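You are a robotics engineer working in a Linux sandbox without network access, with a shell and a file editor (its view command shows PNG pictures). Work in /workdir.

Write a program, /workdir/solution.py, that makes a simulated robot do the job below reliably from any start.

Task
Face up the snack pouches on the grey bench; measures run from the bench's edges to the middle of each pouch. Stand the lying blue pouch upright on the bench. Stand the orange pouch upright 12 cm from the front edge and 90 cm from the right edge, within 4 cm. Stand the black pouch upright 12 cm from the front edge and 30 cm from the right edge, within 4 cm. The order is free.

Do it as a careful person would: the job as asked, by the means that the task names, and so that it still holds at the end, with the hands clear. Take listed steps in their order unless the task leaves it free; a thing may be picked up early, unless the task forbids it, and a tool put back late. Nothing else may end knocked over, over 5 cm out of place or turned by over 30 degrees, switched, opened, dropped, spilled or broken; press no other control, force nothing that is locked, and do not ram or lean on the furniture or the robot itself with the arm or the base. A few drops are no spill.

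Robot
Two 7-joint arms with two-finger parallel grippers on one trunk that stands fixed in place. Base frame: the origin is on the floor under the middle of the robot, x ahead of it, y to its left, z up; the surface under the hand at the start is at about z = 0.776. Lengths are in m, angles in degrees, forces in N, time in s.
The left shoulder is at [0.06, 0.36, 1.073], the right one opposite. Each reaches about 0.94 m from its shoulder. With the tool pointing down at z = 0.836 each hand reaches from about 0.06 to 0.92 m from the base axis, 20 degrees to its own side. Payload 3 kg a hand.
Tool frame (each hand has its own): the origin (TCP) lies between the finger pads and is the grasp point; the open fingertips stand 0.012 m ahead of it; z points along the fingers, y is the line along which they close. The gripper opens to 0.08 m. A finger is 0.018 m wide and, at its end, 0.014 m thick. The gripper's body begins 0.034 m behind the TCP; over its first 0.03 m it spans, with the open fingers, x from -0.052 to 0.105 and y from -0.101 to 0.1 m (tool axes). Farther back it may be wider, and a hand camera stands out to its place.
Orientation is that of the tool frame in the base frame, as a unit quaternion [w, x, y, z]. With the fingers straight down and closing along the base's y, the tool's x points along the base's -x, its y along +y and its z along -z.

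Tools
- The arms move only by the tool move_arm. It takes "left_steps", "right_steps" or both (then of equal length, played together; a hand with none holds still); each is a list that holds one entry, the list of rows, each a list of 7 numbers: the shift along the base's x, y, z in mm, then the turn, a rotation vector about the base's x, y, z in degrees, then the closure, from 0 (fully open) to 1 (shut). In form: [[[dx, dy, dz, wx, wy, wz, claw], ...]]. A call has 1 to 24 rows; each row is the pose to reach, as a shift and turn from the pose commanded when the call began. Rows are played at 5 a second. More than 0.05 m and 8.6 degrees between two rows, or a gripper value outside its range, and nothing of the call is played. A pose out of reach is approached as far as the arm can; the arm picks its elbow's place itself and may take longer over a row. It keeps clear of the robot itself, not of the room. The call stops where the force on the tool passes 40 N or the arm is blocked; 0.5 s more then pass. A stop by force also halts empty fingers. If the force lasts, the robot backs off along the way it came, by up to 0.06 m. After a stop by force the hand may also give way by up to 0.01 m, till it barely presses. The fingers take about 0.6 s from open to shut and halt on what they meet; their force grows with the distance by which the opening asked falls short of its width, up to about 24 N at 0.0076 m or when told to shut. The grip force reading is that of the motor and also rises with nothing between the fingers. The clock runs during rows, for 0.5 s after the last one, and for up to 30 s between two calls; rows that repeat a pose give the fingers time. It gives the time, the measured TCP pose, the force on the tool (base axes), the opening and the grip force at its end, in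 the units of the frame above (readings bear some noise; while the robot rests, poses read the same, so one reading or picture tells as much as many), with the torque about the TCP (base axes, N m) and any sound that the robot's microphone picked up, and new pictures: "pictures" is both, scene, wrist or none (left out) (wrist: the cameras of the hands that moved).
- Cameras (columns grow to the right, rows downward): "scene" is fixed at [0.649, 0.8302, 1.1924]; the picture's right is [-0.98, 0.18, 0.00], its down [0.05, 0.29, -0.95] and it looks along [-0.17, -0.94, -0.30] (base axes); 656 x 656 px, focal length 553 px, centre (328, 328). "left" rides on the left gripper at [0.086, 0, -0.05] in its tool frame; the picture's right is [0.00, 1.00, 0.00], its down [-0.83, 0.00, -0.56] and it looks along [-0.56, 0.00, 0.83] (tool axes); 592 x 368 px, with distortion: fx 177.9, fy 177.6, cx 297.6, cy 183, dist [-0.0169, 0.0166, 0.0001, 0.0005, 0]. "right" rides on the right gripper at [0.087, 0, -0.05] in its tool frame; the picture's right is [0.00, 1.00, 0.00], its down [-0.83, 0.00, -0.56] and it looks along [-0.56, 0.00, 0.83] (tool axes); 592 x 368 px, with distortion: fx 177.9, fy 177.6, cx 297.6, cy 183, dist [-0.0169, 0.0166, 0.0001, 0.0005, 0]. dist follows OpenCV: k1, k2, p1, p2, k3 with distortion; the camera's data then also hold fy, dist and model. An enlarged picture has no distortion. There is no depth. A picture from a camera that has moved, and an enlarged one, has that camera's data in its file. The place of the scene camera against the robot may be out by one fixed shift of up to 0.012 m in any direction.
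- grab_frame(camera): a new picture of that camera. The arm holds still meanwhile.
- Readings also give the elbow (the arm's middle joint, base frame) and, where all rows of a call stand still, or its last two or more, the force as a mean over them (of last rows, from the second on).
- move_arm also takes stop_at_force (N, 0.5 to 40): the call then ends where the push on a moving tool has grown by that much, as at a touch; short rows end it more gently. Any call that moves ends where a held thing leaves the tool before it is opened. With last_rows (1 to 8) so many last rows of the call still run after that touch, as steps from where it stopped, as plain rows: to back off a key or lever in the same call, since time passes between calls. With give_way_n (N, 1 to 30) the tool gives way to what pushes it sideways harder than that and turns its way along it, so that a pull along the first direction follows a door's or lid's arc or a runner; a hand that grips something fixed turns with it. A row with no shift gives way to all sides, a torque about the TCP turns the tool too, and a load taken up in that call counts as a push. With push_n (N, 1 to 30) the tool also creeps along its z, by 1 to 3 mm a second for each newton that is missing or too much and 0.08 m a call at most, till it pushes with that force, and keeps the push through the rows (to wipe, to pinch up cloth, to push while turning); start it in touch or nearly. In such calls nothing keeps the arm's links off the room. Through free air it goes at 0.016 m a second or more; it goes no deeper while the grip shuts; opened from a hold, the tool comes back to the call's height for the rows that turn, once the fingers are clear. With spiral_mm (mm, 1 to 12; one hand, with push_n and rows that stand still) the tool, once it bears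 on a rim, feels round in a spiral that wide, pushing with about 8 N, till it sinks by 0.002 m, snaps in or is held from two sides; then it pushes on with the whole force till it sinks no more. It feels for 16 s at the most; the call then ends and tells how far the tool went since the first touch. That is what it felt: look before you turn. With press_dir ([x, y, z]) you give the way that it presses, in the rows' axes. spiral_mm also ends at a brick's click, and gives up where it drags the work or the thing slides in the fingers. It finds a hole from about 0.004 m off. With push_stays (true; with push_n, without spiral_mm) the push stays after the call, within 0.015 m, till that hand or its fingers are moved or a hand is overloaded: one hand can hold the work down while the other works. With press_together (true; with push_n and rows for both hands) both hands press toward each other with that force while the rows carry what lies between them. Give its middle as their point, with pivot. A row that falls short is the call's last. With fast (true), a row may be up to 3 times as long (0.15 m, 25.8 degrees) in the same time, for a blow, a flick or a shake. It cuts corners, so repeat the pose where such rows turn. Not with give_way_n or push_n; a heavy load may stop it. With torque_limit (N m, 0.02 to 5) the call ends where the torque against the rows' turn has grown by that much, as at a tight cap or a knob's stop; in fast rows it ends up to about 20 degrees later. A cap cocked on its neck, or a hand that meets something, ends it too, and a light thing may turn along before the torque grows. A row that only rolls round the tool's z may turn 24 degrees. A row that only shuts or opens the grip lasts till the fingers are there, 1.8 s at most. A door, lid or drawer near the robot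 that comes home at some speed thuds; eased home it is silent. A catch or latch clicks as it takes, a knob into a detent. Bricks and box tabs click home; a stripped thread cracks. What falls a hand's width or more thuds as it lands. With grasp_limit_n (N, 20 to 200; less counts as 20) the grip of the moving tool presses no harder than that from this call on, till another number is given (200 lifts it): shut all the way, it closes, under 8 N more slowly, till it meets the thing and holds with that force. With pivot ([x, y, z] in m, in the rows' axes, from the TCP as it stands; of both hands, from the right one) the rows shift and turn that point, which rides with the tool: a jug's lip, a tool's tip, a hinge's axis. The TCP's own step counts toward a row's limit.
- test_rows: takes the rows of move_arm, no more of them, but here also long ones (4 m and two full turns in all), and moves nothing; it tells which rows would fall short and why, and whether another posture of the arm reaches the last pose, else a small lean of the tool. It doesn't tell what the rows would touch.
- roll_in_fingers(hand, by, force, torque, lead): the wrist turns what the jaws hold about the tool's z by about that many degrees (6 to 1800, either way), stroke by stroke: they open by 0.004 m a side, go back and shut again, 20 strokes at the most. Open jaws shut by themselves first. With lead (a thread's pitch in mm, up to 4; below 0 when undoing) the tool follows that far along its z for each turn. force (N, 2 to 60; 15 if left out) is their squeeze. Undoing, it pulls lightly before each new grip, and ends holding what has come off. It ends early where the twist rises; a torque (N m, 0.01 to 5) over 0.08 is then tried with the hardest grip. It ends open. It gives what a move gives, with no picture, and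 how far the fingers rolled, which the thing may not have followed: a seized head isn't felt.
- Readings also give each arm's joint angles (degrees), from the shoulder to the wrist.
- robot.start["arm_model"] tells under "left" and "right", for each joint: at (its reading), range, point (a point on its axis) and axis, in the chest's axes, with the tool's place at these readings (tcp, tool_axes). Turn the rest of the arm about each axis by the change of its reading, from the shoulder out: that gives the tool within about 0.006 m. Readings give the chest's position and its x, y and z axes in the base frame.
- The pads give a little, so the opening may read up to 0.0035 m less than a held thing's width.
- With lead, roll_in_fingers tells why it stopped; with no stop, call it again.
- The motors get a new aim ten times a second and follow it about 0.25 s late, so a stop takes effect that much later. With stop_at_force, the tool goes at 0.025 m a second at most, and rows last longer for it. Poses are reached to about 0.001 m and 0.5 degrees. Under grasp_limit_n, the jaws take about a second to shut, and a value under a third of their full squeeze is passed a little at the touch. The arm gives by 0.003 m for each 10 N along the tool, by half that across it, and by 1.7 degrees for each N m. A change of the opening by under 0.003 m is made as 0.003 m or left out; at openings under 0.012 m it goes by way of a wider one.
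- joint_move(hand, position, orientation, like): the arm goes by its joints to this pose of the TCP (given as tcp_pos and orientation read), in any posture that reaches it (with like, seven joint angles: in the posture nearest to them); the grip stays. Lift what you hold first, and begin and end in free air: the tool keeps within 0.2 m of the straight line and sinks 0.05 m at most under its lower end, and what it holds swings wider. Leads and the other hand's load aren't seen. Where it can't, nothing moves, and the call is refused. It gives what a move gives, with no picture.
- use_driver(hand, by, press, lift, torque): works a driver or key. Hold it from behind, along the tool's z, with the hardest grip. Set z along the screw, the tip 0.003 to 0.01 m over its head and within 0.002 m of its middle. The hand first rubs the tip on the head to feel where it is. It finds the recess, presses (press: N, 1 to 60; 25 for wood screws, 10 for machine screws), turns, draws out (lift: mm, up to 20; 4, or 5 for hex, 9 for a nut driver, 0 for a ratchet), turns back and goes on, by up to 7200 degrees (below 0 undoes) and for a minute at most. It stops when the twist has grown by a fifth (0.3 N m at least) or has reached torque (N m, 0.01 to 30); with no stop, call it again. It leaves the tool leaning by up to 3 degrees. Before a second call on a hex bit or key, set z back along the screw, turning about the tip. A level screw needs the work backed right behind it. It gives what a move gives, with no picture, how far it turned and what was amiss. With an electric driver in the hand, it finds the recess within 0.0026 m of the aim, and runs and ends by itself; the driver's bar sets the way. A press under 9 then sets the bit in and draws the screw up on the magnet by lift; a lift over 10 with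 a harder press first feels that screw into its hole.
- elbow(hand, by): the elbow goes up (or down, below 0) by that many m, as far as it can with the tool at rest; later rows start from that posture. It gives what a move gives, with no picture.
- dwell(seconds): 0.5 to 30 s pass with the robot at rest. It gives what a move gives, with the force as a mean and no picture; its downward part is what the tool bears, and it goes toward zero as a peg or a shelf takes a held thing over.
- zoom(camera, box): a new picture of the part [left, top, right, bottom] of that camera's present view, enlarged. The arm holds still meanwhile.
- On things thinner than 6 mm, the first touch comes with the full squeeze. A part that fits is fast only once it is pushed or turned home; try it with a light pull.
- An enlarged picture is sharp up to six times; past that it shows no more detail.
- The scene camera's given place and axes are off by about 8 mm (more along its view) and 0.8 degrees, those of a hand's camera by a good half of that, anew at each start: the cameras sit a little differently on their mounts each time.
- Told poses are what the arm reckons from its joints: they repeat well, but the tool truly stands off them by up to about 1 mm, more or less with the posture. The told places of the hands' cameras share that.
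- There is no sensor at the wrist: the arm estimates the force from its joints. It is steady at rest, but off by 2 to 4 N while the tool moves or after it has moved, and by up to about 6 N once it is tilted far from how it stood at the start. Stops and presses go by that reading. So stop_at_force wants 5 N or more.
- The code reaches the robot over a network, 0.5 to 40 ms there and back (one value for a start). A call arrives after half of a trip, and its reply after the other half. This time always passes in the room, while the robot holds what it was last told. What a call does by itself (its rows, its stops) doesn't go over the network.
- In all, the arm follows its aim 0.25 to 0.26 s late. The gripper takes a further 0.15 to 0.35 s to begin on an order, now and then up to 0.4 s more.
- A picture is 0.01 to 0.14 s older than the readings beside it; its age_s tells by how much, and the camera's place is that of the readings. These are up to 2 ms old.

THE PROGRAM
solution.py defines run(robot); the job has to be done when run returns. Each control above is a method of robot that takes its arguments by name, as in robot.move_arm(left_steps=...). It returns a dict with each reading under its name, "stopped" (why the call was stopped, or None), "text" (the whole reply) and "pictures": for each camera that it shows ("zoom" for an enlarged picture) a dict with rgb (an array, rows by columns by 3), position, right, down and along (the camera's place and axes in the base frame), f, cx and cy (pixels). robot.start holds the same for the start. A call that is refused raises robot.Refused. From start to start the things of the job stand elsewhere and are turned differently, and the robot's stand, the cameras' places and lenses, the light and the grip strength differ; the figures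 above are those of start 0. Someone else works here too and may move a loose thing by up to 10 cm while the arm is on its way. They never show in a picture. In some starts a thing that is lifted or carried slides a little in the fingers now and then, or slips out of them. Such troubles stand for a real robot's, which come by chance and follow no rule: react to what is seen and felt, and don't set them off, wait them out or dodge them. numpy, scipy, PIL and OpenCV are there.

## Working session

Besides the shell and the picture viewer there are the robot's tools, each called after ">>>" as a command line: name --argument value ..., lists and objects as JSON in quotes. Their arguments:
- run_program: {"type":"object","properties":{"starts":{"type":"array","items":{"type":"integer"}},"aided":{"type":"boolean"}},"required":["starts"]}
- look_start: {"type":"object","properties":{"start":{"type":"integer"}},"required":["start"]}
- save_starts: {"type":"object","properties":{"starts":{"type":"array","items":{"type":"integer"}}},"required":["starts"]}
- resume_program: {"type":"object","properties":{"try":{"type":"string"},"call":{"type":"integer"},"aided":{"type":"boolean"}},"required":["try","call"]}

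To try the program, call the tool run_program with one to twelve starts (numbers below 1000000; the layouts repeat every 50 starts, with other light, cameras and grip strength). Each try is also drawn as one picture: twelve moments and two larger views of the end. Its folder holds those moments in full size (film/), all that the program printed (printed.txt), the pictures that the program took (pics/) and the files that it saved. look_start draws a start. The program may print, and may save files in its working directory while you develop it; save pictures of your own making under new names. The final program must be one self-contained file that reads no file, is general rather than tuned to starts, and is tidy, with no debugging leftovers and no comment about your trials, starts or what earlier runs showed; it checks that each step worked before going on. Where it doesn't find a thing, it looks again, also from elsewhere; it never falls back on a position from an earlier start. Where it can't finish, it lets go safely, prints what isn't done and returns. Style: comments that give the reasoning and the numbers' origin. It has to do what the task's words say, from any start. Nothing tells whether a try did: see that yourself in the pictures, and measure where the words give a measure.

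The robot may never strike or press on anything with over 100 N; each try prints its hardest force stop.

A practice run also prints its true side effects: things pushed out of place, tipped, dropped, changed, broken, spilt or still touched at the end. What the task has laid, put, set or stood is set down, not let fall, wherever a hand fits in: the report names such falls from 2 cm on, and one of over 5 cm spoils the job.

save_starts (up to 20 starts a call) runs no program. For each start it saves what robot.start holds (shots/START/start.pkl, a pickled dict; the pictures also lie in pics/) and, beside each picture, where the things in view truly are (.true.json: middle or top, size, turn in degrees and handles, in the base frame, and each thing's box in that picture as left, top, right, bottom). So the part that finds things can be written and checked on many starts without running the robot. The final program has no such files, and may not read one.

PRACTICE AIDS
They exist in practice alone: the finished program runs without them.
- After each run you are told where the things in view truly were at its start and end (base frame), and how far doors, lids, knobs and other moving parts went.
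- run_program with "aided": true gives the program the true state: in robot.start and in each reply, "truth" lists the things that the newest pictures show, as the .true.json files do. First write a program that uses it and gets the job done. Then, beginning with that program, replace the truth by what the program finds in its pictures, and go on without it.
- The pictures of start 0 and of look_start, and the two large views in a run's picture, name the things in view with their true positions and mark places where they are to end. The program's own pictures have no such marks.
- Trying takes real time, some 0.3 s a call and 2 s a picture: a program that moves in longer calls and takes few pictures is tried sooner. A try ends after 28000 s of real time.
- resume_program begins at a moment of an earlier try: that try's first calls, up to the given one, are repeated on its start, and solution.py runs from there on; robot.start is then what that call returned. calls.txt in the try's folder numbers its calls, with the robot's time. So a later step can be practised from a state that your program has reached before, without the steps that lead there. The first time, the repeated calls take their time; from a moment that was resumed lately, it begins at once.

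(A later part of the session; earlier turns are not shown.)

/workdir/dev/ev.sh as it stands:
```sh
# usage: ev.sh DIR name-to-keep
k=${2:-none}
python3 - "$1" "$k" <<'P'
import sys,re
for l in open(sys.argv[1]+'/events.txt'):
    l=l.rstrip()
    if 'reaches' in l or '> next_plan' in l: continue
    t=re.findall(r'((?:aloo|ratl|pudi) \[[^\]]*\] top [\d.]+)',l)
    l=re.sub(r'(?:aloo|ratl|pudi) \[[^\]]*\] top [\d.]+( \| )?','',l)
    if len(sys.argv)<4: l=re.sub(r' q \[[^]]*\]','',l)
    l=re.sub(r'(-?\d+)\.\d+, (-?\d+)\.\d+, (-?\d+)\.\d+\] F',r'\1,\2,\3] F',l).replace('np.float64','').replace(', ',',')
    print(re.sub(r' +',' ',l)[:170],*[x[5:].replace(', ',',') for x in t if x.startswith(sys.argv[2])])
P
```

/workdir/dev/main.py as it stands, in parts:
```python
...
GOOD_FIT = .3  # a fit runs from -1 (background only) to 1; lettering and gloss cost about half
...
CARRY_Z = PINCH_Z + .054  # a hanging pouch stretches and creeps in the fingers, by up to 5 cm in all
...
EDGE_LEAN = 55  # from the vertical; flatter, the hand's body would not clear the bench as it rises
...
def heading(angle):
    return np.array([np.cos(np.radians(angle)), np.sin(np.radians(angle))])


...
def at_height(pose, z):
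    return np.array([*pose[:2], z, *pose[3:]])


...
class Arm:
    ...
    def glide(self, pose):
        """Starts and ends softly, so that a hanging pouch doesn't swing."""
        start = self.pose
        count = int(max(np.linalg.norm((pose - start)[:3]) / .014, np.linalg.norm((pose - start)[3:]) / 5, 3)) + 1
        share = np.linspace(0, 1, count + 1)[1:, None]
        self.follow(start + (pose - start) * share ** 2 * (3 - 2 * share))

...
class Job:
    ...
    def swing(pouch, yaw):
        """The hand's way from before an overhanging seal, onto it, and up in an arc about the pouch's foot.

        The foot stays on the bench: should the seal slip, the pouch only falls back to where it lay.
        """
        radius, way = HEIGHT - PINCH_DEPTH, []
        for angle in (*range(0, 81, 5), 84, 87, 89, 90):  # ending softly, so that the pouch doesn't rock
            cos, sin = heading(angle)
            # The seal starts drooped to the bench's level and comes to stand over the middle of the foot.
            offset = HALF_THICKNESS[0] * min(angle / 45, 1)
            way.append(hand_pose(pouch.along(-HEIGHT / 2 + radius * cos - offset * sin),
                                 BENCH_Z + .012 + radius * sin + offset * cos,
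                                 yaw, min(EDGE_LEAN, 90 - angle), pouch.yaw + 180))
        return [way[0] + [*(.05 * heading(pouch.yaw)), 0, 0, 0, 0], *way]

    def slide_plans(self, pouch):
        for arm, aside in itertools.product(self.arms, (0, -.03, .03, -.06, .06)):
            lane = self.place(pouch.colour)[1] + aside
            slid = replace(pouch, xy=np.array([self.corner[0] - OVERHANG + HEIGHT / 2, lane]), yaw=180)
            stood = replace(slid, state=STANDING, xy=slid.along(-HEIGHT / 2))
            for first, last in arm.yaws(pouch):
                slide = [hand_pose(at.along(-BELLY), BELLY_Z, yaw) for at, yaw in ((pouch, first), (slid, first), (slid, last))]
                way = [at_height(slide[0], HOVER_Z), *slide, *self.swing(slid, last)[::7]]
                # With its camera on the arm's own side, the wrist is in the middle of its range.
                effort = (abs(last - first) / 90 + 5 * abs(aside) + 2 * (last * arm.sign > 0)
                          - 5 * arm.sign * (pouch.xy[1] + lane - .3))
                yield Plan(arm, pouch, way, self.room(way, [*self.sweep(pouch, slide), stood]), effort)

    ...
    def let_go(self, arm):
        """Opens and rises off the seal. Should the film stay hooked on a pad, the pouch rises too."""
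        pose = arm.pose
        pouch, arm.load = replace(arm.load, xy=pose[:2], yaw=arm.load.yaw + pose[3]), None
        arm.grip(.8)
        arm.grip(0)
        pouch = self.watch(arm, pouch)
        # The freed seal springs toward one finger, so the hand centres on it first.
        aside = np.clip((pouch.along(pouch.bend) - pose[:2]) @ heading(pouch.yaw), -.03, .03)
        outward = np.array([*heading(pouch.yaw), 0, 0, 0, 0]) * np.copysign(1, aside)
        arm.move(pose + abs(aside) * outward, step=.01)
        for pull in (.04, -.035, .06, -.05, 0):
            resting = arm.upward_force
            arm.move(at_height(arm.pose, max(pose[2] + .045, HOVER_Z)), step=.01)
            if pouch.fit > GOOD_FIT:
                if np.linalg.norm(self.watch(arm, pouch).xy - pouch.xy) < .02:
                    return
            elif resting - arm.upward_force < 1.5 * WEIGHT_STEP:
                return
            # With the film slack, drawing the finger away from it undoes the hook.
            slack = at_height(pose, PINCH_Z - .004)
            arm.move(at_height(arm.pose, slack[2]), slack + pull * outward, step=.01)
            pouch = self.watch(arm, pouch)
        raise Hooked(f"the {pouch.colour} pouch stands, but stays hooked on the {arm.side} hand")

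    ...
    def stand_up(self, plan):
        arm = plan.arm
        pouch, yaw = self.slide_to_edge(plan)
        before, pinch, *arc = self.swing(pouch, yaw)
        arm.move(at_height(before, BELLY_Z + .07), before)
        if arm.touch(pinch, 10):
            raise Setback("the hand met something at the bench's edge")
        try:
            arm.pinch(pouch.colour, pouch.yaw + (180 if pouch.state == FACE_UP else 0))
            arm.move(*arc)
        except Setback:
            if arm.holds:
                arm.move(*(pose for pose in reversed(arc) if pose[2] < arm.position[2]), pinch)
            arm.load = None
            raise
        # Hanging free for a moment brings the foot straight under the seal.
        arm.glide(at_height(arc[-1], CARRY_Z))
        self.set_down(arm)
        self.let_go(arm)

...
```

```bash
cd /workdir; grep -B2 "> pinch" runs/016_start2/events.txt | grep -o " r \[.*q \[[^]]*\]" | cut -c1-200; python3 - <<'P'
s=open('dev/main.py').read()
def rep(a,b,n=1):
    global s
    assert s.count(a)==n,(s.count(a),a)
    s=s.replace(a,b)
rep('''        The foot stays on the bench: should the seal slip, the pouch only falls back to where it lay.
''','''        The foot stays on the bench: should the seal slip, the pouch only falls back to where it lay.
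        The last pose lets the pouch hang free, which brings its foot straight under the seal. The
        hand keeps 10 degrees of lean there, for 5 cm more reach.
''')
rep("min(EDGE_LEAN, 90 - angle), pouch.yaw + 180))","min(EDGE_LEAN, 100 - angle), pouch.yaw + 180))")
rep("return [way[0] + [*(.05 * heading(pouch.yaw)), 0, 0, 0, 0], *way]","return [way[0] + [*(.045 * heading(pouch.yaw)), 0, 0, 0, 0], *way, at_height(way[-1], CARRY_Z)]")
rep("*self.swing(slid, last)[::7]]","*self.swing(slid, last)[1::7]]")
rep("before, pinch, *arc = self.swing(pouch, yaw)","before, pinch, *arc, hang = self.swing(pouch, yaw)")
rep('''        # Hanging free for a moment brings the foot straight under the seal.
        arm.glide(at_height(arc[-1], CARRY_Z))
''','''        arm.glide(hang)
''')
rep("            if pouch.fit > GOOD_FIT:\n                if np","            if pouch.fit > GOOD_FIT / 2:  # the hand's shadow weakens the fit\n                if np")
open('dev/main.py','w').write(s)
P
cat dev/main.py dev/debug.py > solution.py
```

```text
 r [0.272, 0.105, 0.792, 91.462, -55.016, -0.056] F [0.8, 0.0, 1.0] w 0.056 0.1 q [90, 30, -12, 131, -85, 48, 65]
 r [0.32, 0.107, 0.788, 91.552, -54.763, -0.101] F [0.2, -0.1, 0.6] w 0.056 0.1 q [88, 32, -16, 128, -89, 43, 65]
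 r [0.271, 0.106, 0.794, 91.189, -55.34, -0.015] F [0.2, -0.5, 1.0] w 0.056 0.0 q [91, 30, -12, 131, -85, 48, 65]
 r [0.32, 0.107, 0.788, 91.277, -54.724, 0.105] F [-0.4, -0.5, 0.9] w 0.056 0.1 q [88, 32, -16, 128, -88, 43, 64]
```

>>> run_program --starts '[1,4,6,7,8,10,11,12,13,14,15,16]' --aided true

```text
start 1: the program ran to its end; ended at 265 s after 158 calls; force stops 0; side effects: none; picture: runs/018_start1/film.png
truly, at the start (base frame, m): aloo sev pouch middle [0.649, 0.03, 0.814], turned -90.0 degrees; filling bench top [0.85, 0.31, 0.776], turned -90.0 degrees; ratlami sev pouch middle [0.754, 0.221, 0.917], turned -19.0 degrees; pudina mix pouch middle [0.815, -0.436, 0.917], turned -47.0 degrees
truly, at the end (base frame, m): aloo sev pouch middle [0.716, 0.037, 0.916]; filling bench top [0.85, 0.31, 0.776], turned -90.0 degrees; ratlami sev pouch middle [0.573, 0.355, 0.917]; pudina mix pouch middle [0.568, -0.245, 0.917]
truly, parts that move: scanner clear key slides from 0 (shut) to 3 (open) mm: -0 at the start, -0 to -0 on the way, -0 at the end
Looking again: the blue pouch is not where it lay
Looking again: the blue pouch is not where it lay
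Done: the orange pouch is standing, 12.6 cm from the front edge and 88.3 cm from the right edge.
Done: the blue pouch is standing, 27.5 cm from the front edge and 56.6 cm from the right edge.
Done: the black pouch is standing, 13.0 cm from the front edge and 28.5 cm from the right edge.

start 4: the program ran to its end; ended at 362 s after 225 calls; force stops 0; side effects: none; picture: runs/018_start4/film.png
truly, at the start (base frame, m): aloo sev pouch middle [0.549, 0.03, 0.814], turned -90.0 degrees; filling bench top [0.75, 0.31, 0.776], turned -90.0 degrees; ratlami sev pouch middle [0.707, 0.305, 0.917], turned -170.0 degrees; pudina mix pouch middle [0.727, -0.357, 0.917], turned 53.0 degrees; lid middle [0.675, 0.515, 0.835], turned -88.0 degrees; food box middle [0.675, 0.515, 0.806], turned -88.0 degrees; vanilla round pack middle [0.47, 0.6, 0.798], turned -90.0 degrees
truly, at the end (base frame, m): aloo sev pouch middle [0.606, 0.049, 0.916]; filling bench top [0.75, 0.31, 0.776], turned -90.0 degrees; ratlami sev pouch middle [0.467, 0.364, 0.917]; pudina mix pouch middle [0.454, -0.24, 0.917]
truly, parts that move: print key slides from 0 (shut) to 3 (open) mm: -0 at the start, -0 to -0 on the way, -0 at the end
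Looking again: the blue pouch is not where it lay
Looking again: the blue pouch would not slide to the edge
Done: the orange pouch is standing, 11.9 cm from the front edge and 90.4 cm from the right edge.
Done: the blue pouch is standing, 25.9 cm from the front edge and 59.1 cm from the right edge.
Done: the black pouch is standing, 11.1 cm from the front edge and 30.1 cm from the right edge.

start 6: the program ran to its end; ended at 432 s after 280 calls; force stops 0; side effects: none; picture: runs/018_start6/film.png
truly, at the start (base frame, m): aloo sev pouch middle [0.599, 0.03, 0.814], turned -90.0 degrees; filling bench top [0.8, 0.31, 0.776], turned -90.0 degrees; ratlami sev pouch middle [0.755, 0.234, 0.917], turned -149.0 degrees; pudina mix pouch middle [0.781, -0.369, 0.917], turned 144.0 degrees; lid middle [0.725, 0.515, 0.835], turned -88.0 degrees; food box middle [0.725, 0.515, 0.806], turned -88.0 degrees; vanilla round pack middle [0.52, 0.6, 0.798], turned -90.0 degrees
truly, at the end (base frame, m): aloo sev pouch middle [0.658, 0.021, 0.916]; filling bench top [0.8, 0.31, 0.776], turned -90.0 degrees; ratlami sev pouch middle [0.521, 0.37, 0.917]; pudina mix pouch middle [0.514, -0.239, 0.917]
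truly, parts that move: print key slides from 0 (shut) to 3 (open) mm: -0 at the start, -0 to -0 on the way, -0 at the end
Looking again: the blue pouch is not where it lay
Looking again: the blue pouch would not slide to the edge
Looking again: the blue pouch would not slide to the edge
Done: the orange pouch is standing, 12.5 cm from the front edge and 91.0 cm from the right edge.
Done: the blue pouch is standing, 26.3 cm from the front edge and 56.0 cm from the right edge.
Done: the black pouch is standing, 12.4 cm from the front edge and 29.9 cm from the right edge.

start 7: the program ran to its end; ended at 292 s after 192 calls; force stops 0; side effects: none; picture: runs/018_start7/film.png
truly, at the start (base frame, m): aloo sev pouch middle [0.649, 0.03, 0.814], turned -90.0 degrees; filling bench top [0.85, 0.31, 0.776], turned -90.0 degrees; ratlami sev pouch middle [0.713, 0.32, 0.917], turned 162.0 degrees; pudina mix pouch middle [0.825, -0.381, 0.917], turned 44.0 degrees
truly, at the end (base frame, m): aloo sev pouch middle [0.703, 0.035, 0.916]; filling bench top [0.85, 0.31, 0.776], turned -90.0 degrees; ratlami sev pouch middle [0.569, 0.361, 0.917]; pudina mix pouch middle [0.567, -0.224, 0.917]
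truly, parts that move: print key slides from 0 (shut) to 3 (open) mm: -0 at the start, -0 to -0 on the way, -0 at the end
Looking again: the blue pouch is not where it lay
Looking again: the blue pouch is not where it lay
Done: the orange pouch is standing, 12.5 cm from the front edge and 88.9 cm from the right edge.
Done: the blue pouch is standing, 26.1 cm from the front edge and 56.3 cm from the right edge.
Done: the black pouch is standing, 12.4 cm from the front edge and 30.5 cm from the right edge.

start 8: the program ran to its end; ended at 145 s after 93 calls; force stops 0; side effects: none; picture: runs/018_start8/film.png
truly, at the start (base frame, m): aloo sev pouch middle [0.549, 0.03, 0.814], turned -90.0 degrees; filling bench top [0.75, 0.31, 0.776], turned -90.0 degrees; ratlami sev pouch middle [0.725, 0.265, 0.917], turned 172.0 degrees; pudina mix pouch middle [0.708, -0.386, 0.917], turned 161.0 degrees; lid middle [0.675, 0.515, 0.835], turned -88.0 degrees; food box middle [0.675, 0.515, 0.806], turned -88.0 degrees
truly, at the end (base frame, m): aloo sev pouch middle [0.605, 0.07, 0.916]; filling bench top [0.75, 0.31, 0.776], turned -90.0 degrees; ratlami sev pouch middle [0.471, 0.369, 0.917]; pudina mix pouch middle [0.464, -0.224, 0.917]
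truly, parts that move: print key slides from 0 (shut) to 3 (open) mm: -0 at the start, -0 to -0 on the way, -0 at the end
Done: the orange pouch is standing, 12.6 cm from the front edge and 89.4 cm from the right edge.
Done: the blue pouch is standing, 25.9 cm from the front edge and 59.9 cm from the right edge.
Done: the black pouch is standing, 11.8 cm from the front edge and 31.3 cm from the right edge.

start 10: the program ran to its end; ended at 358 s after 214 calls; force stops 0; side effects: none; picture: runs/018_start10/film.png
truly, at the start (base frame, m): aloo sev pouch middle [0.599, 0.08, 0.814], turned -90.0 degrees; ratlami sev pouch middle [0.77, 0.36, 0.917], turned -62.0 degrees; pudina mix pouch middle [0.776, -0.321, 0.917], turned -65.0 degrees; lid middle [0.725, 0.565, 0.835], turned -88.0 degrees; vanilla round pack middle [0.52, 0.65, 0.798], turned -90.0 degrees; food box middle [0.725, 0.565, 0.806], turned -88.0 degrees
truly, at the end (base frame, m): aloo sev pouch middle [0.649, 0.073, 0.916]; filling bench top [0.8, 0.36, 0.776], turned -90.0 degrees; ratlami sev pouch middle [0.515, 0.417, 0.917]; pudina mix pouch middle [0.507, -0.184, 0.917]
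truly, parts that move: scanner clear key slides from 0 (shut) to 3 (open) mm: -0 at the start, -0 to -0 on the way, -0 at the end; print key slides from 0 (shut) to 3 (open) mm: -0 at the start, -0 to -0 on the way, -0 at the end; label printer lid turns from 0 (shut) to 105 (open) degrees: -0 at the start, -0 to -0 on the way, -0 at the end
Looking again: the blue pouch is not where it lay
Looking again: the blue pouch would not slide to the edge
Looking again: the blue pouch is not where it lay
Looking again: the blue pouch is not where it lay
Looking again: the blue pouch is not where it lay
Done: the orange pouch is standing, 11.5 cm from the front edge and 90.2 cm from the right edge.
Done: the blue pouch is standing, 25.7 cm from the front edge and 55.6 cm from the right edge.
Done: the black pouch is standing, 12.1 cm from the front edge and 30.1 cm from the right edge.

start 11: the program crashed; ended at 76 s after 54 calls; force stops 0; side effects: none; picture: runs/018_start11/film.png
truly, at the start (base frame, m): aloo sev pouch middle [0.649, 0.08, 0.814], turned -90.0 degrees; filling bench top [0.85, 0.36, 0.776], turned -90.0 degrees; ratlami sev pouch middle [0.713, 0.393, 0.917], turned 169.0 degrees; pudina mix pouch middle [0.836, -0.302, 0.917], turned 25.0 degrees; lid middle [0.775, 0.565, 0.835], turned -88.0 degrees; vanilla round pack middle [0.57, 0.65, 0.798], turned -90.0 degrees
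truly, at the end (base frame, m): aloo sev pouch middle [0.743, 0.099, 0.8]; filling bench top [0.85, 0.36, 0.776], turned -90.0 degrees; ratlami sev pouch middle [0.572, 0.408, 0.917]; pudina mix pouch middle [0.836, -0.302, 0.917], turned 25.0 degrees; price card middle [1.044, 0.3, 0.832], turned -90.0 degrees
truly, parts that move: print key slides from 0 (shut) to 3 (open) mm: -0 at the start, -0 to -0 on the way, -0 at the end
Looking again: the right hand fell short
The robot refused a call: row 1 steps farther than a row can; nothing moved
Traceback (most recent call last):
  File "solution.py", line 744, in run
    job.work()
    ~~~~~~~~^^
  File "solution.py", line 727, in work
    self.survey()
    ~~~~~~~~~~~^^
  File "solution.py", line 786, in g
    try: r=f(self,*a,**k)
           ~^^^^^^^^^^^^^
  File "solution.py", line 487, in survey
    views = self.look_from(lookout)
  File "solution.py", line 466, in look_from
    arm.withdraw(lookout)
    ~~~~~~~~~~~~^^^^^^^^^
  File "solution.py", line 430, in withdraw
    self.play(subdivide([pose, *way, target], .04, 7.5))
    ~~~~~~~~~^^^^^^^^^^^^^^^^^^^^^^^^^^^^^^^^^^^^^^^^^^^
  File "solution.py", line 376, in play
    reply = self.robot.move_arm(**self.rows(poses[i:i + 24]), **options)
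Refused: row 1 steps farther than a row can; nothing moved

During handling of the above exception, another exception occurred:

Traceback (most recent call last):
  File "solution.py", line 749, in run
    arm.withdraw(OBLIQUE[0])
    ~~~~~~~~~~~~^^^^^^^^^^^^
  File "solution.py", line 430, in withdraw
    self.play(subdivide([pose, *way, target], .04, 7.5))
    ~~~~~~~~~^^^^^^^^^^^^^^^^^^^^^^^^^^^^^^^^^^^^^^^^^^^
  File "solution.py", line 376, in play
    reply = self.robot.move_arm(**self.rows(poses[i:i + 24]), **options)
Refused: row 1 steps farther than a row can; nothing moved

start 12: the program ran to its end; ended at 234 s after 138 calls; force stops 0; side effects: none; picture: runs/018_start12/film.png
truly, at the start (base frame, m): aloo sev pouch middle [0.549, 0.08, 0.814], turned -90.0 degrees; ratlami sev pouch middle [0.682, 0.306, 0.917], turned 88.0 degrees; pudina mix pouch middle [0.72, -0.399, 0.917], turned 100.0 degrees; lid middle [0.675, 0.565, 0.835], turned -88.0 degrees
truly, at the end (base frame, m): aloo sev pouch middle [0.61, 0.07, 0.916]; filling bench top [0.75, 0.36, 0.776], turned -90.0 degrees; ratlami sev pouch middle [0.474, 0.411, 0.917]; pudina mix pouch middle [0.468, -0.19, 0.917]
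truly, parts that move: print key slides from 0 (shut) to 3 (open) mm: -0 at the start, -0 to -0 on the way, -0 at the end
Looking again: the blue pouch would not slide to the edge
Done: the orange pouch is standing, 12.7 cm from the front edge and 90.6 cm from the right edge.
Done: the blue pouch is standing, 26.1 cm from the front edge and 56.4 cm from the right edge.
Done: the black pouch is standing, 12.1 cm from the front edge and 30.5 cm from the right edge.

start 13: the program ran to its end; ended at 145 s after 93 calls; force stops 0; side effects: none; picture: runs/018_start13/film.png
truly, at the start (base frame, m): aloo sev pouch middle [0.599, 0.03, 0.814], turned -90.0 degrees; filling bench top [0.8, 0.31, 0.776], turned -90.0 degrees; ratlami sev pouch middle [0.742, 0.29, 0.917], turned -130.0 degrees; pudina mix pouch middle [0.763, -0.235, 0.917], turned 155.0 degrees; vanilla round pack middle [0.52, 0.6, 0.798], turned -90.0 degrees; lid middle [0.725, 0.515, 0.835], turned -88.0 degrees
truly, at the end (base frame, m): aloo sev pouch middle [0.642, -0.005, 0.916]; filling bench top [0.8, 0.31, 0.776], turned -90.0 degrees; ratlami sev pouch middle [0.517, 0.37, 0.917]; pudina mix pouch middle [0.507, -0.219, 0.917]
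truly, parts that move: print key slides from 0 (shut) to 3 (open) mm: -0 at the start, -0 to -0 on the way, -0 at the end
Done: the orange pouch is standing, 12.1 cm from the front edge and 90.4 cm from the right edge.
Done: the blue pouch is standing, 24.9 cm from the front edge and 53.3 cm from the right edge.
Done: the black pouch is standing, 11.8 cm from the front edge and 31.7 cm from the right edge.

start 14: the program ran to its end; ended at 446 s after 289 calls; force stops 0; side effects: none; picture: runs/018_start14/film.png
truly, at the start (base frame, m): aloo sev pouch middle [0.599, -0.02, 0.814], turned -90.0 degrees; filling bench top [0.8, 0.26, 0.776], turned -90.0 degrees; ratlami sev pouch middle [0.672, 0.233, 0.917], turned -175.0 degrees; pudina mix pouch middle [0.788, -0.298, 0.917], turned 36.0 degrees; lid middle [0.725, 0.465, 0.835], turned -88.0 degrees; vanilla round pack middle [0.52, 0.55, 0.798], turned -90.0 degrees
truly, at the end (base frame, m): aloo sev pouch middle [0.636, 0.027, 0.916]; filling bench top [0.8, 0.26, 0.776], turned -90.0 degrees; ratlami sev pouch middle [0.515, 0.308, 0.917]; pudina mix pouch middle [0.512, -0.297, 0.917]
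truly, parts that move: print key slides from 0 (shut) to 3 (open) mm: -0 at the start, -0 to -0 on the way, -0 at the end
Looking again: the blue pouch would not slide to the edge
Looking again: the blue pouch would not slide to the edge
Looking again: the blue pouch would not slide to the edge
Done: the orange pouch is standing, 11.9 cm from the front edge and 89.8 cm from the right edge.
Done: the blue pouch is standing, 24.1 cm from the front edge and 61.6 cm from the right edge.
Done: the black pouch is standing, 11.9 cm from the front edge and 29.4 cm from the right edge.

start 15: the program ran to its end; ended at 306 s after 180 calls; force stops 0; side effects: none; picture: runs/018_start15/film.png
truly, at the start (base frame, m): aloo sev pouch middle [0.599, 0.03, 0.814], turned -90.0 degrees; ratlami sev pouch middle [0.779, 0.302, 0.917], turned -158.0 degrees; pudina mix pouch middle [0.765, -0.23, 0.917], turned 86.0 degrees; vanilla round pack middle [0.52, 0.6, 0.798], turned -90.0 degrees; lid middle [0.725, 0.515, 0.835], turned -88.0 degrees; food box middle [0.725, 0.515, 0.806], turned -88.0 degrees
truly, at the end (base frame, m): aloo sev pouch middle [0.651, 0.007, 0.916]; filling bench top [0.8, 0.31, 0.776], turned -90.0 degrees; ratlami sev pouch middle [0.516, 0.358, 0.917]; pudina mix pouch middle [0.513, -0.235, 0.917]
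truly, parts that move: print key slides from 0 (shut) to 3 (open) mm: -0 at the start, -0 to -0 on the way, -0 at the end; label printer lid turns from 0 (shut) to 105 (open) degrees: -0 at the start, -0 to -0 on the way, -0 at the end
Looking again: the blue pouch would not slide to the edge
Done: the orange pouch is standing, 12.0 cm from the front edge and 89.6 cm from the right edge.
Done: the blue pouch is standing, 25.7 cm from the front edge and 54.8 cm from the right edge.
Done: the black pouch is standing, 11.9 cm from the front edge and 30.3 cm from the right edge.

start 16: the program ran to its end; ended at 287 s after 175 calls; force stops 0; side effects: none; picture: runs/018_start16/film.png
truly, at the start (base frame, m): aloo sev pouch middle [0.649, 0.03, 0.814], turned -90.0 degrees; ratlami sev pouch middle [0.795, 0.316, 0.917], turned 134.0 degrees; pudina mix pouch middle [0.812, -0.374, 0.917], turned 60.0 degrees; lid middle [0.775, 0.515, 0.835], turned -88.0 degrees; food box middle [0.775, 0.515, 0.806], turned -88.0 degrees; vanilla round pack middle [0.57, 0.6, 0.798], turned -90.0 degrees
truly, at the end (base frame, m): aloo sev pouch middle [0.704, 0.021, 0.916]; filling bench top [0.85, 0.31, 0.776], turned -90.0 degrees; ratlami sev pouch middle [0.569, 0.368, 0.917]; pudina mix pouch middle [0.563, -0.226, 0.917]
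truly, parts that move: print key slides from 0 (shut) to 3 (open) mm: -0 at the start, -0 to -0 on the way, -0 at the end; label printer lid turns from 0 (shut) to 105 (open) degrees: -0 at the start, -0 to -0 on the way, -0 at the end
Looking again: the blue pouch is not where it lay
Looking again: the blue pouch is not where it lay
Done: the orange pouch is standing, 12.3 cm from the front edge and 89.2 cm from the right edge.
Done: the blue pouch is standing, 26.3 cm from the front edge and 55.0 cm from the right edge.
Done: the black pouch is standing, 12.4 cm from the front edge and 30.5 cm from the right edge.
```

```bash
cd /workdir; bash dev/ev.sh runs/018_start11 aloo q | sed -n '/> stand_up/,$p' | cut -c1-190; grep "q \[" runs/018_start11/events.txt | tail -5 | grep -o "q \[[^]]*\]"; for s in 14; do echo == $s; bash dev/ev.sh runs/018_start$s aloo | sed -n '/> stand_up/,$p' | sed 's/stopped in row.*; the/STOP/' | head -48| cut -c1-150; done
```

```text
 51.3 > stand_up
 61.3 r [0.593,0.079,1.141,90,0,0] F [0.4,-0.3,-2.5] w 0.0561 0.1  [0.649,0.08,0.814] top 0.852
 63.2 r [0.593,0.078,0.922,90,0,-0] F [0.6,0.6,0.6] w 0.0561 0.1  [0.649,0.08,0.814] top 0.852
 63.2 look 10 right  [0.649,0.08,0.814] top 0.852
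 63.2 find blue face down [0.646,0.084] 180 b 0 fit 0.87 sc 0.720
 65.2 r [0.686,0.083,0.876,90,0,0] F [0.2,0.2,-0.8] w 0.0561 0.1  [0.699,0.089,0.814] top 0.852
 67.9 r [0.687,0.084,0.836,90,-0,-0] F [-1.7,0.0,3.5] w 0.0559 0.1 stopped in row 3 (right hand): the force on the tool changed by as much as was asked; the  [0.743,0.099,0.8] top 0.848
 67.9 look 11 right  [0.743,0.099,0.8] top 0.848
 67.9 find blue face down [0.744,0.096] 173 b 0 fit 0.88 sc 0.862
 69.8 r [0.684,0.102,0.921,82,0,-0] F [-1.2,0.8,-0.8] w 0.0561 0.1  [0.743,0.099,0.8] top 0.848
 69.8 look 12 right  [0.743,0.099,0.8] top 0.848
 69.8 find blue face down [0.743,0.102] 177 b 0 fit 0.82 sc 0.675
 71.5 r [0.718,0.101,0.921,84,0,0] F [0.3,1.2,-1.6] w 0.0561 0.2  [0.743,0.099,0.8] top 0.848
 71.5 SETBACK stand_up the right hand fell short
 71.5 > recover
 72.8 r [0.718,0.102,0.921,84,0,0] F [0.5,-0.2,-0.3] w 0.08 0.0  [0.743,0.099,0.8] top 0.848
 72.8 > survey
 73.8 r [0.718,0.1,0.941,84,0,0] F [0.6,1.3,-1.4] w 0.08 0.1  [0.743,0.099,0.8] top 0.848
 73.8 > recover
 74.5 l [0.3,0.24,1.32,0,0,-15] F [0.0,1.7,0.0] w 0.0798 0.0  [0.743,0.099,0.8] top 0.848
 74.5 > recover
 75.2 r [0.718,0.1,0.941,84,0,0] F [0.7,1.3,-1.5] w 0.08 0.0  [0.743,0.099,0.8] top 0.848
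 76.1 r [0.716,0.099,0.96,84,0,0] F [-0.1,0.9,-1.5] w 0.08 0.1  [0.743,0.099,0.8] top 0.848
q [38, 70, -11, 29, 11, 82, -52]
q [38, 70, -11, 27, 10, 84, -52]
q [28, -56, 2, 131, -6, 91, 28]
q [38, 70, -11, 27, 10, 84, -52]
q [38, 68, -11, 27, 10, 86, -51]
== 14
 47.5 > stand_up
 58.2 r [0.534,-0.022,1.139,90,0,-0] F [0.3,0.1,0.9] w 0.0559 0.1  [0.599,-0.02,0.814] top 0.852
 60.9 r [0.536,-0.02,0.922,90,-0,-0] F [-0.5,0.3,0.3] w 0.0559 0.0  [0.599,-0.02,0.814] top 0.852
 60.9 look 10 right  [0.599,-0.02,0.814] top 0.852
 60.9 find blue face down [0.598,-0.028] 178 b 0 fit 0.92 sc 0.799
 63.0 r [0.638,-0.029,0.877,88,0,0] F [-0.5,0.4,-0.4] w 0.0559 0.0  [0.599,-0.02,0.814] top 0.852
 64.8 r [0.638,-0.028,0.856,88,-0,-0] F [-0.5,-0.2,2.6] w 0.0559 0.4 STOP  [0.597,-0.02,0.8] top 0.848
 64.8 look 11 right  [0.597,-0.02,0.8] top 0.848
 64.8 find blue face down [0.599,-0.022] -178 b 0 fit 0.48 sc 0.515
 68.8 r [0.518,-0.023,0.856,89,0,0] F [2.0,0.4,1.7] w 0.0564 1.3  [0.493,-0.014,0.799] top 0.849
 70.3 r [0.422,-0.022,0.921,89,-0,0] F [0.4,0.2,-0.3] w 0.0559 0.1  [0.493,-0.014,0.799] top 0.848
 70.3 look 12 right  [0.493,-0.014,0.799] top 0.848
 70.3 find blue face down [0.493,-0.021] 177 b 0 fit 0.87 sc 0.707
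 72.4 r [0.533,-0.023,0.877,87,0,-0] F [-0.5,-0.1,0.4] w 0.0559 0.0  [0.493,-0.014,0.799] top 0.848
 74.4 r [0.533,-0.022,0.854,87,-0,-0] F [-1.9,-0.5,2.5] w 0.0559 0.1 STOP  [0.493,-0.014,0.799] top 0.848
 74.4 look 13 right  [0.493,-0.014,0.799] top 0.848
 74.4 find blue face down [0.497,-0.019] 179 b 0 fit 0.36 sc 0.412
 76.1 r [0.519,-0.023,0.854,89,0,0] F [2.7,-0.5,3.0] w 0.0564 1.3  [0.482,-0.014,0.799] top 0.85
 77.7 r [0.421,-0.023,0.921,90,0,0] F [0.5,-0.3,0.4] w 0.0559 0.1  [0.48,-0.014,0.799] top 0.848
 77.7 look 14 right  [0.48,-0.014,0.799] top 0.848
 77.7 find blue face down [0.481,-0.02] 177 b 0 fit 0.87 sc 0.726
 81.4 r [0.326,-0.012,0.788,87,-55,-0] F [-1.2,2.5,-0.7] w 0.0559 0.0  [0.48,-0.014,0.799] top 0.848
 84.0 r [0.37,-0.014,0.788,87,-55,0] F [-2.1,3.4,-1.5] w 0.0559 0.0  [0.48,-0.014,0.799] top 0.848
 84.0 > pinch
 89.5 r [0.37,-0.014,0.788,87,-54,0] F [-0.3,3.7,0.6] w 0.0026 7.1  [0.479,-0.015,0.8] top 0.848
 90.3 r [0.37,-0.014,0.788,87,-54,0] F [-0.4,3.6,0.4] w 0.0024 7.5  [0.479,-0.015,0.801] top 0.848
 91.2 r [0.37,-0.015,0.788,86,-54,0] F [-0.6,2.8,-1.2] w 0.0245 0.1  [0.479,-0.014,0.8] top 0.848
 92.5 r [0.37,-0.015,0.788,86,-54,0] F [-0.5,3.0,-1.8] w 0.0 22.0  [0.479,-0.014,0.802] top 0.848
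 97.1 r [0.658,-0.028,1.04,87,-9,0] F [-1.4,0.2,-0.5] w 0.0 21.5  [0.659,-0.018,0.917] top 1.058
 98.4 r [0.658,-0.029,1.082,87,-10,-0] F [-0.9,-0.1,-0.2] w 0.0 21.6  [0.647,-0.018,0.917] top 1.059
 98.4 > set_down
 99.2 r [0.658,-0.029,1.076,87,-9,0] F [-0.9,-0.2,0.7] w 0.0 21.8  [0.642,-0.018,0.916] top 1.058
 99.9 r [0.658,-0.029,1.072,87,-9,-0] F [0.1,0.8,-0.7] w 0.0 20.9  [0.638,-0.018,0.916] top 1.056
 100.6 r [0.658,-0.029,1.067,87,-10,-0] F [-1.0,1.9,-0.5] w 0.0 20.9  [0.641,-0.018,0.916] top 1.057
 101.4 r [0.658,-0.029,1.062,87,-9,-0] F [-0.2,-0.7,-0.6] w 0.0 21.9  [0.64,-0.018,0.916] top 1.057
 102.1 r [0.659,-0.028,1.056,87,-10,-0] F [-0.3,-0.5,-0.2] w 0.0 20.7  [0.64,-0.018,0.916] top 1.057
 102.8 r [0.658,-0.029,1.052,87,-10,-0] F [-1.2,0.1,-0.3] w 0.0 20.8  [0.64,-0.018,0.916] top 1.057
 103.6 r [0.658,-0.029,1.047,87,-9,0] F [-1.8,-1.2,-2.1] w 0.0 21.4  [0.64,-0.018,0.916] top 1.057
 104.3 r [0.658,-0.028,1.042,87,-9,-0] F [-0.7,0.5,-0.2] w 0.0 21.4  [0.64,-0.018,0.916] top 1.057
 105.0 r [0.658,-0.028,1.036,86,-10,-0] F [-0.8,0.2,-0.7] w 0.0 21.6  [0.64,-0.018,0.916] top 1.057
 105.8 r [0.658,-0.029,1.031,87,-10,-0] F [-0.5,0.2,-1.2] w 0.0 21.2  [0.64,-0.018,0.916] top 1.057
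 106.5 r [0.658,-0.029,1.027,87,-10,-0] F [-1.4,-1.3,0.2] w 0.0 21.2  [0.64,-0.018,0.916] top 1.057
 107.2 r [0.659,-0.029,1.022,87,-9,-0] F [-1.2,0.8,-0.2] w 0.0 21.4  [0.64,-0.018,0.916] top 1.057
 107.2 > let_go
 108.2 r [0.658,-0.028,1.023,87,-9,-0] F [-1.0,0.3,0.9] w 0.016 0.2  [0.636,-0.018,0.915] top 1.055
 109.7 r [0.658,-0.028,1.022,87,-9,-0] F [-1.1,0.4,0.6] w 0.0799 0.0  [0.623,-0.017,0.913] top 1.049
 109.7 > watch
 109.7 look 15 left  [0.623,-0.017,0.913] top 1.049Traceback (most recent call last):
  File "<stdin>", line 9, in <module>
BrokenPipeError: [Errno 32] Broken pipe
```

```bash
cd /workdir; for s in 1 4 6 7 10 12 15 16; do echo == $s; bash dev/ev.sh runs/018_start$s aloo | sed -n '/> stand_up/,/> pinch/p' | grep -v "look [0-9]\|find orange\|find black\|> survey\|> recover" | sed 's/stopped in row.*; the/STOP/; s/ F \[[^,]*,[^,]*,/ Fz /; s/\] w [0-9.]* [0-9.]*//; s/ top .*//; s/face down//; s/b 0 //; s/ sc .*//' | grep "find\|STOP\|SETB" | head -12| cut -c1-110; done
```

```text
== 1
 61.2 find blue  [0.649,0.033] 179 fit 0.87
 65.2 r [0.69,0.032,0.857,88,0,-0] Fz 0.7 STOP  [0.647,0.03,0.8]
 65.2 find blue  [0.663,0.036] -180 fit 0.50
 70.5 find blue  [0.538,0.036] 179 fit 0.75
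 123.7 find blue  [0.505,0.037] 176 fit 0.77
 127.7 r [0.545,0.034,0.857,85,-0,-0] Fz 0.9 STOP  [0.505,0.034,0.799]
 127.7 find blue  [0.527,0.038] 179 fit 0.33
 131.5 find blue  [0.538,0.048] -169 fit 0.74
 135.6 r [0.578,0.056,0.854,101,-0,-0] Fz 2.3 STOP  [0.539,0.042,0.799]
 135.6 find None
 135.6 SETBACK stand_up the blue pouch is not where it lay
 144.8 find blue  [0.544,0.037] -164 fit 0.62
== 4
 68.3 find blue  [0.544,0.026] 179 fit 0.88
 73.1 r [0.584,0.025,0.855,88,-0,-0] Fz 1.9 STOP  [0.548,0.03,0.8]
 73.1 find blue  [0.548,0.029] -179 fit 0.42
 78.6 find blue  [0.44,0.054] -177 fit 0.82
 131.9 find blue  [0.408,0.051] -174 fit 0.83
 136.1 r [0.45,0.055,0.855,95,-0,-0] Fz 4.1 STOP  [0.411,0.055,0.799]
 136.1 find blue  [0.412,0.054] -171 fit 0.37
 140.4 find blue  [0.436,0.035] 159 fit 0.87
 144.6 r [0.473,0.02,0.853,68,-0,0] Fz 2.3 STOP  [0.44,0.042,0.799]
 144.6 find blue  [0.44,0.038] 160 fit 0.35
 148.4 find blue  [0.442,0.027] 153 fit 0.86
 152.8 r [0.478,0.009,0.854,62,-0,-0] Fz 2.6 STOP  [0.447,0.035,0.799]
== 6
 67.1 find blue  [0.597,0.029] 179 fit 0.91
 70.9 r [0.637,0.028,0.858,88,-0,0] Fz 4.1 STOP  [0.597,0.03,0.8]
 70.9 find blue  [0.601,0.034] -179 fit 0.48
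 76.5 find blue  [0.593,0.035] -179 fit 0.82
 81.0 r [0.634,0.037,0.856,91,-0,0] Fz 4.7 STOP  [0.597,0.03,0.8]
 81.0 find blue  [0.601,0.036] -179 fit 0.43
 86.2 find blue  [0.503,0.049] -174 fit 0.85
 90.3 r [0.543,0.054,0.856,95,-0,-0] Fz 3.0 STOP  [0.505,0.046,0.799]
 90.3 find blue  [0.511,0.048] -176 fit 0.36
 93.9 find blue  [0.502,0.049] -174 fit 0.85
 98.0 r [0.542,0.054,0.854,95,-0,-0] Fz 4.9 STOP  [0.504,0.046,0.799]
 98.0 find blue  [0.512,0.046] -177 fit 0.32
== 7
 99.7 find blue  [0.646,0.028] 179 fit 0.87
 103.7 r [0.686,0.027,0.856,88,-0,-0] Fz 2.5 STOP  [0.647,0.03,0.8]
 103.7 find blue  [0.66,0.029] 179 fit 0.48
 109.0 find blue  [0.545,0.04] -160 fit 0.77
 113.2 r [0.583,0.054,0.853,109,-0,-0] Fz 1.8 STOP  [0.549,0.047,0.799]
 113.2 find blue  [0.567,0.045] -167 fit 0.35
 117.1 find blue  [0.547,0.034] -161 fit 0.72
 121.3 r [0.585,0.047,0.853,108,-0,0] Fz 3.0 STOP  [0.547,0.05,0.8]
 121.3 find blue  [0.563,0.048] -161 fit 0.56
 125.1 find blue  [0.543,0.05] -147 fit 0.71
 129.8 r [0.577,0.072,0.854,122,-0,0] Fz 3.4 STOP  [0.545,0.055,0.8]
 129.8 find blue  [0.56,0.058] -152 fit 0.40
== 10
 61.2 find blue  [0.593,0.081] 178 fit 0.85
 65.2 r [0.634,0.081,0.855,88,-0,0] Fz 3.7 STOP  [0.597,0.08,0.8]
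 65.2 find blue  [0.597,0.086] -179 fit 0.42
 70.8 find blue  [0.476,0.105] -170 fit 0.78
 75.0 r [0.515,0.113,0.853,99,-0,-0] Fz 4.6 STOP  [0.486,0.103,0.799]
 75.0 find blue  [0.492,0.102] -174 fit 0.31
 78.4 find blue  [0.481,0.105] -172 fit 0.79
 82.5 r [0.521,0.112,0.855,98,-0,-0] Fz 4.7 STOP  [0.489,0.105,0.799]
 82.5 find blue  [0.491,0.106] -171 fit 0.35
 85.7 find blue  [0.479,0.107] -169 fit 0.79
 90.0 r [0.518,0.116,0.854,101,-0,-0] Fz 4.2 STOP  [0.49,0.105,0.799]
 90.0 find None
== 12
 69.5 find blue  [0.545,0.077] 180 fit 0.86
 73.6 r [0.585,0.077,0.856,89,-0,-0] Fz 3.0 STOP  [0.547,0.08,0.8]
 73.6 find blue  [0.547,0.08] -177 fit 0.40
 79.0 find blue  [0.536,0.08] -180 fit 0.81
 83.4 r [0.576,0.081,0.856,90,-0,-0] Fz 2.4 STOP  [0.541,0.08,0.8]
 83.4 find blue  [0.542,0.083] -179 fit 0.43
 88.3 find blue  [0.529,0.08] -180 fit 0.81
 92.9 r [0.57,0.081,0.855,90,-0,-0] Fz 1.9 STOP  [0.533,0.08,0.8]
 92.9 find blue  [0.533,0.083] -177 fit 0.39
 97.7 find blue  [0.523,0.078] 179 fit 0.80
 102.0 r [0.563,0.077,0.856,88,-0,0] Fz 1.7 STOP  [0.527,0.08,0.8]
 102.0 find blue  [0.527,0.083] -179 fit 0.46
== 15
 66.9 find blue  [0.6,0.026] -180 fit 0.88
 70.9 r [0.64,0.026,0.855,90,-0,-0] Fz 4.8 STOP  [0.597,0.03,0.8]
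 70.9 find blue  [0.584,0.051] -166 fit 0.44
 73.8 find blue  [0.598,0.026] -180 fit 0.84
 78.6 r [0.638,0.026,0.855,90,-0,-0] Fz 2.8 STOP  [0.597,0.03,0.8]
 78.6 find blue  [0.603,0.028] -178 fit 0.43
 84.1 find blue  [0.482,0.001] 174 fit 0.81
 130.6 find blue  [0.461,-0.025] 177 fit 0.80
 134.6 r [0.502,-0.027,0.855,87,-0,-0] Fz 3.0 STOP  [0.461,-0.018,0.799]
 134.6 find blue  [0.467,-0.022] -180 fit 0.37
 139.3 find blue  [0.491,0.007] -149 fit 0.81
 144.0 r [0.526,0.029,0.854,121,-0,0] Fz 2.2 STOP  [0.493,0.015,0.8]
== 16
 65.6 find blue  [0.651,0.028] 179 fit 0.88
 69.5 r [0.692,0.027,0.857,88,0,0] Fz 1.7 STOP  [0.647,0.03,0.8]
 69.5 find blue  [0.659,0.033] -180 fit 0.49
 75.1 find blue  [0.583,0.032] 179 fit 0.74
 79.7 r [0.624,0.032,0.854,88,-0,-0] Fz 3.4 STOP  [0.588,0.036,0.8]
 79.7 find blue  [0.601,0.037] -180 fit 0.60
 83.7 find blue  [0.546,0.036] 179 fit 0.75
 87.9 r [0.587,0.036,0.855,88,-0,-0] Fz 2.1 STOP  [0.542,0.04,0.799]
 87.9 find blue  [0.558,0.039] 179 fit 0.38
 91.0 find blue  [0.537,0.039] 179 fit 0.76
 134.0 find blue  [0.518,0.047] -180 fit 0.79
 138.3 r [0.559,0.048,0.854,90,-0,-0] Fz 1.1 STOP  [0.518,0.046,0.8]
```

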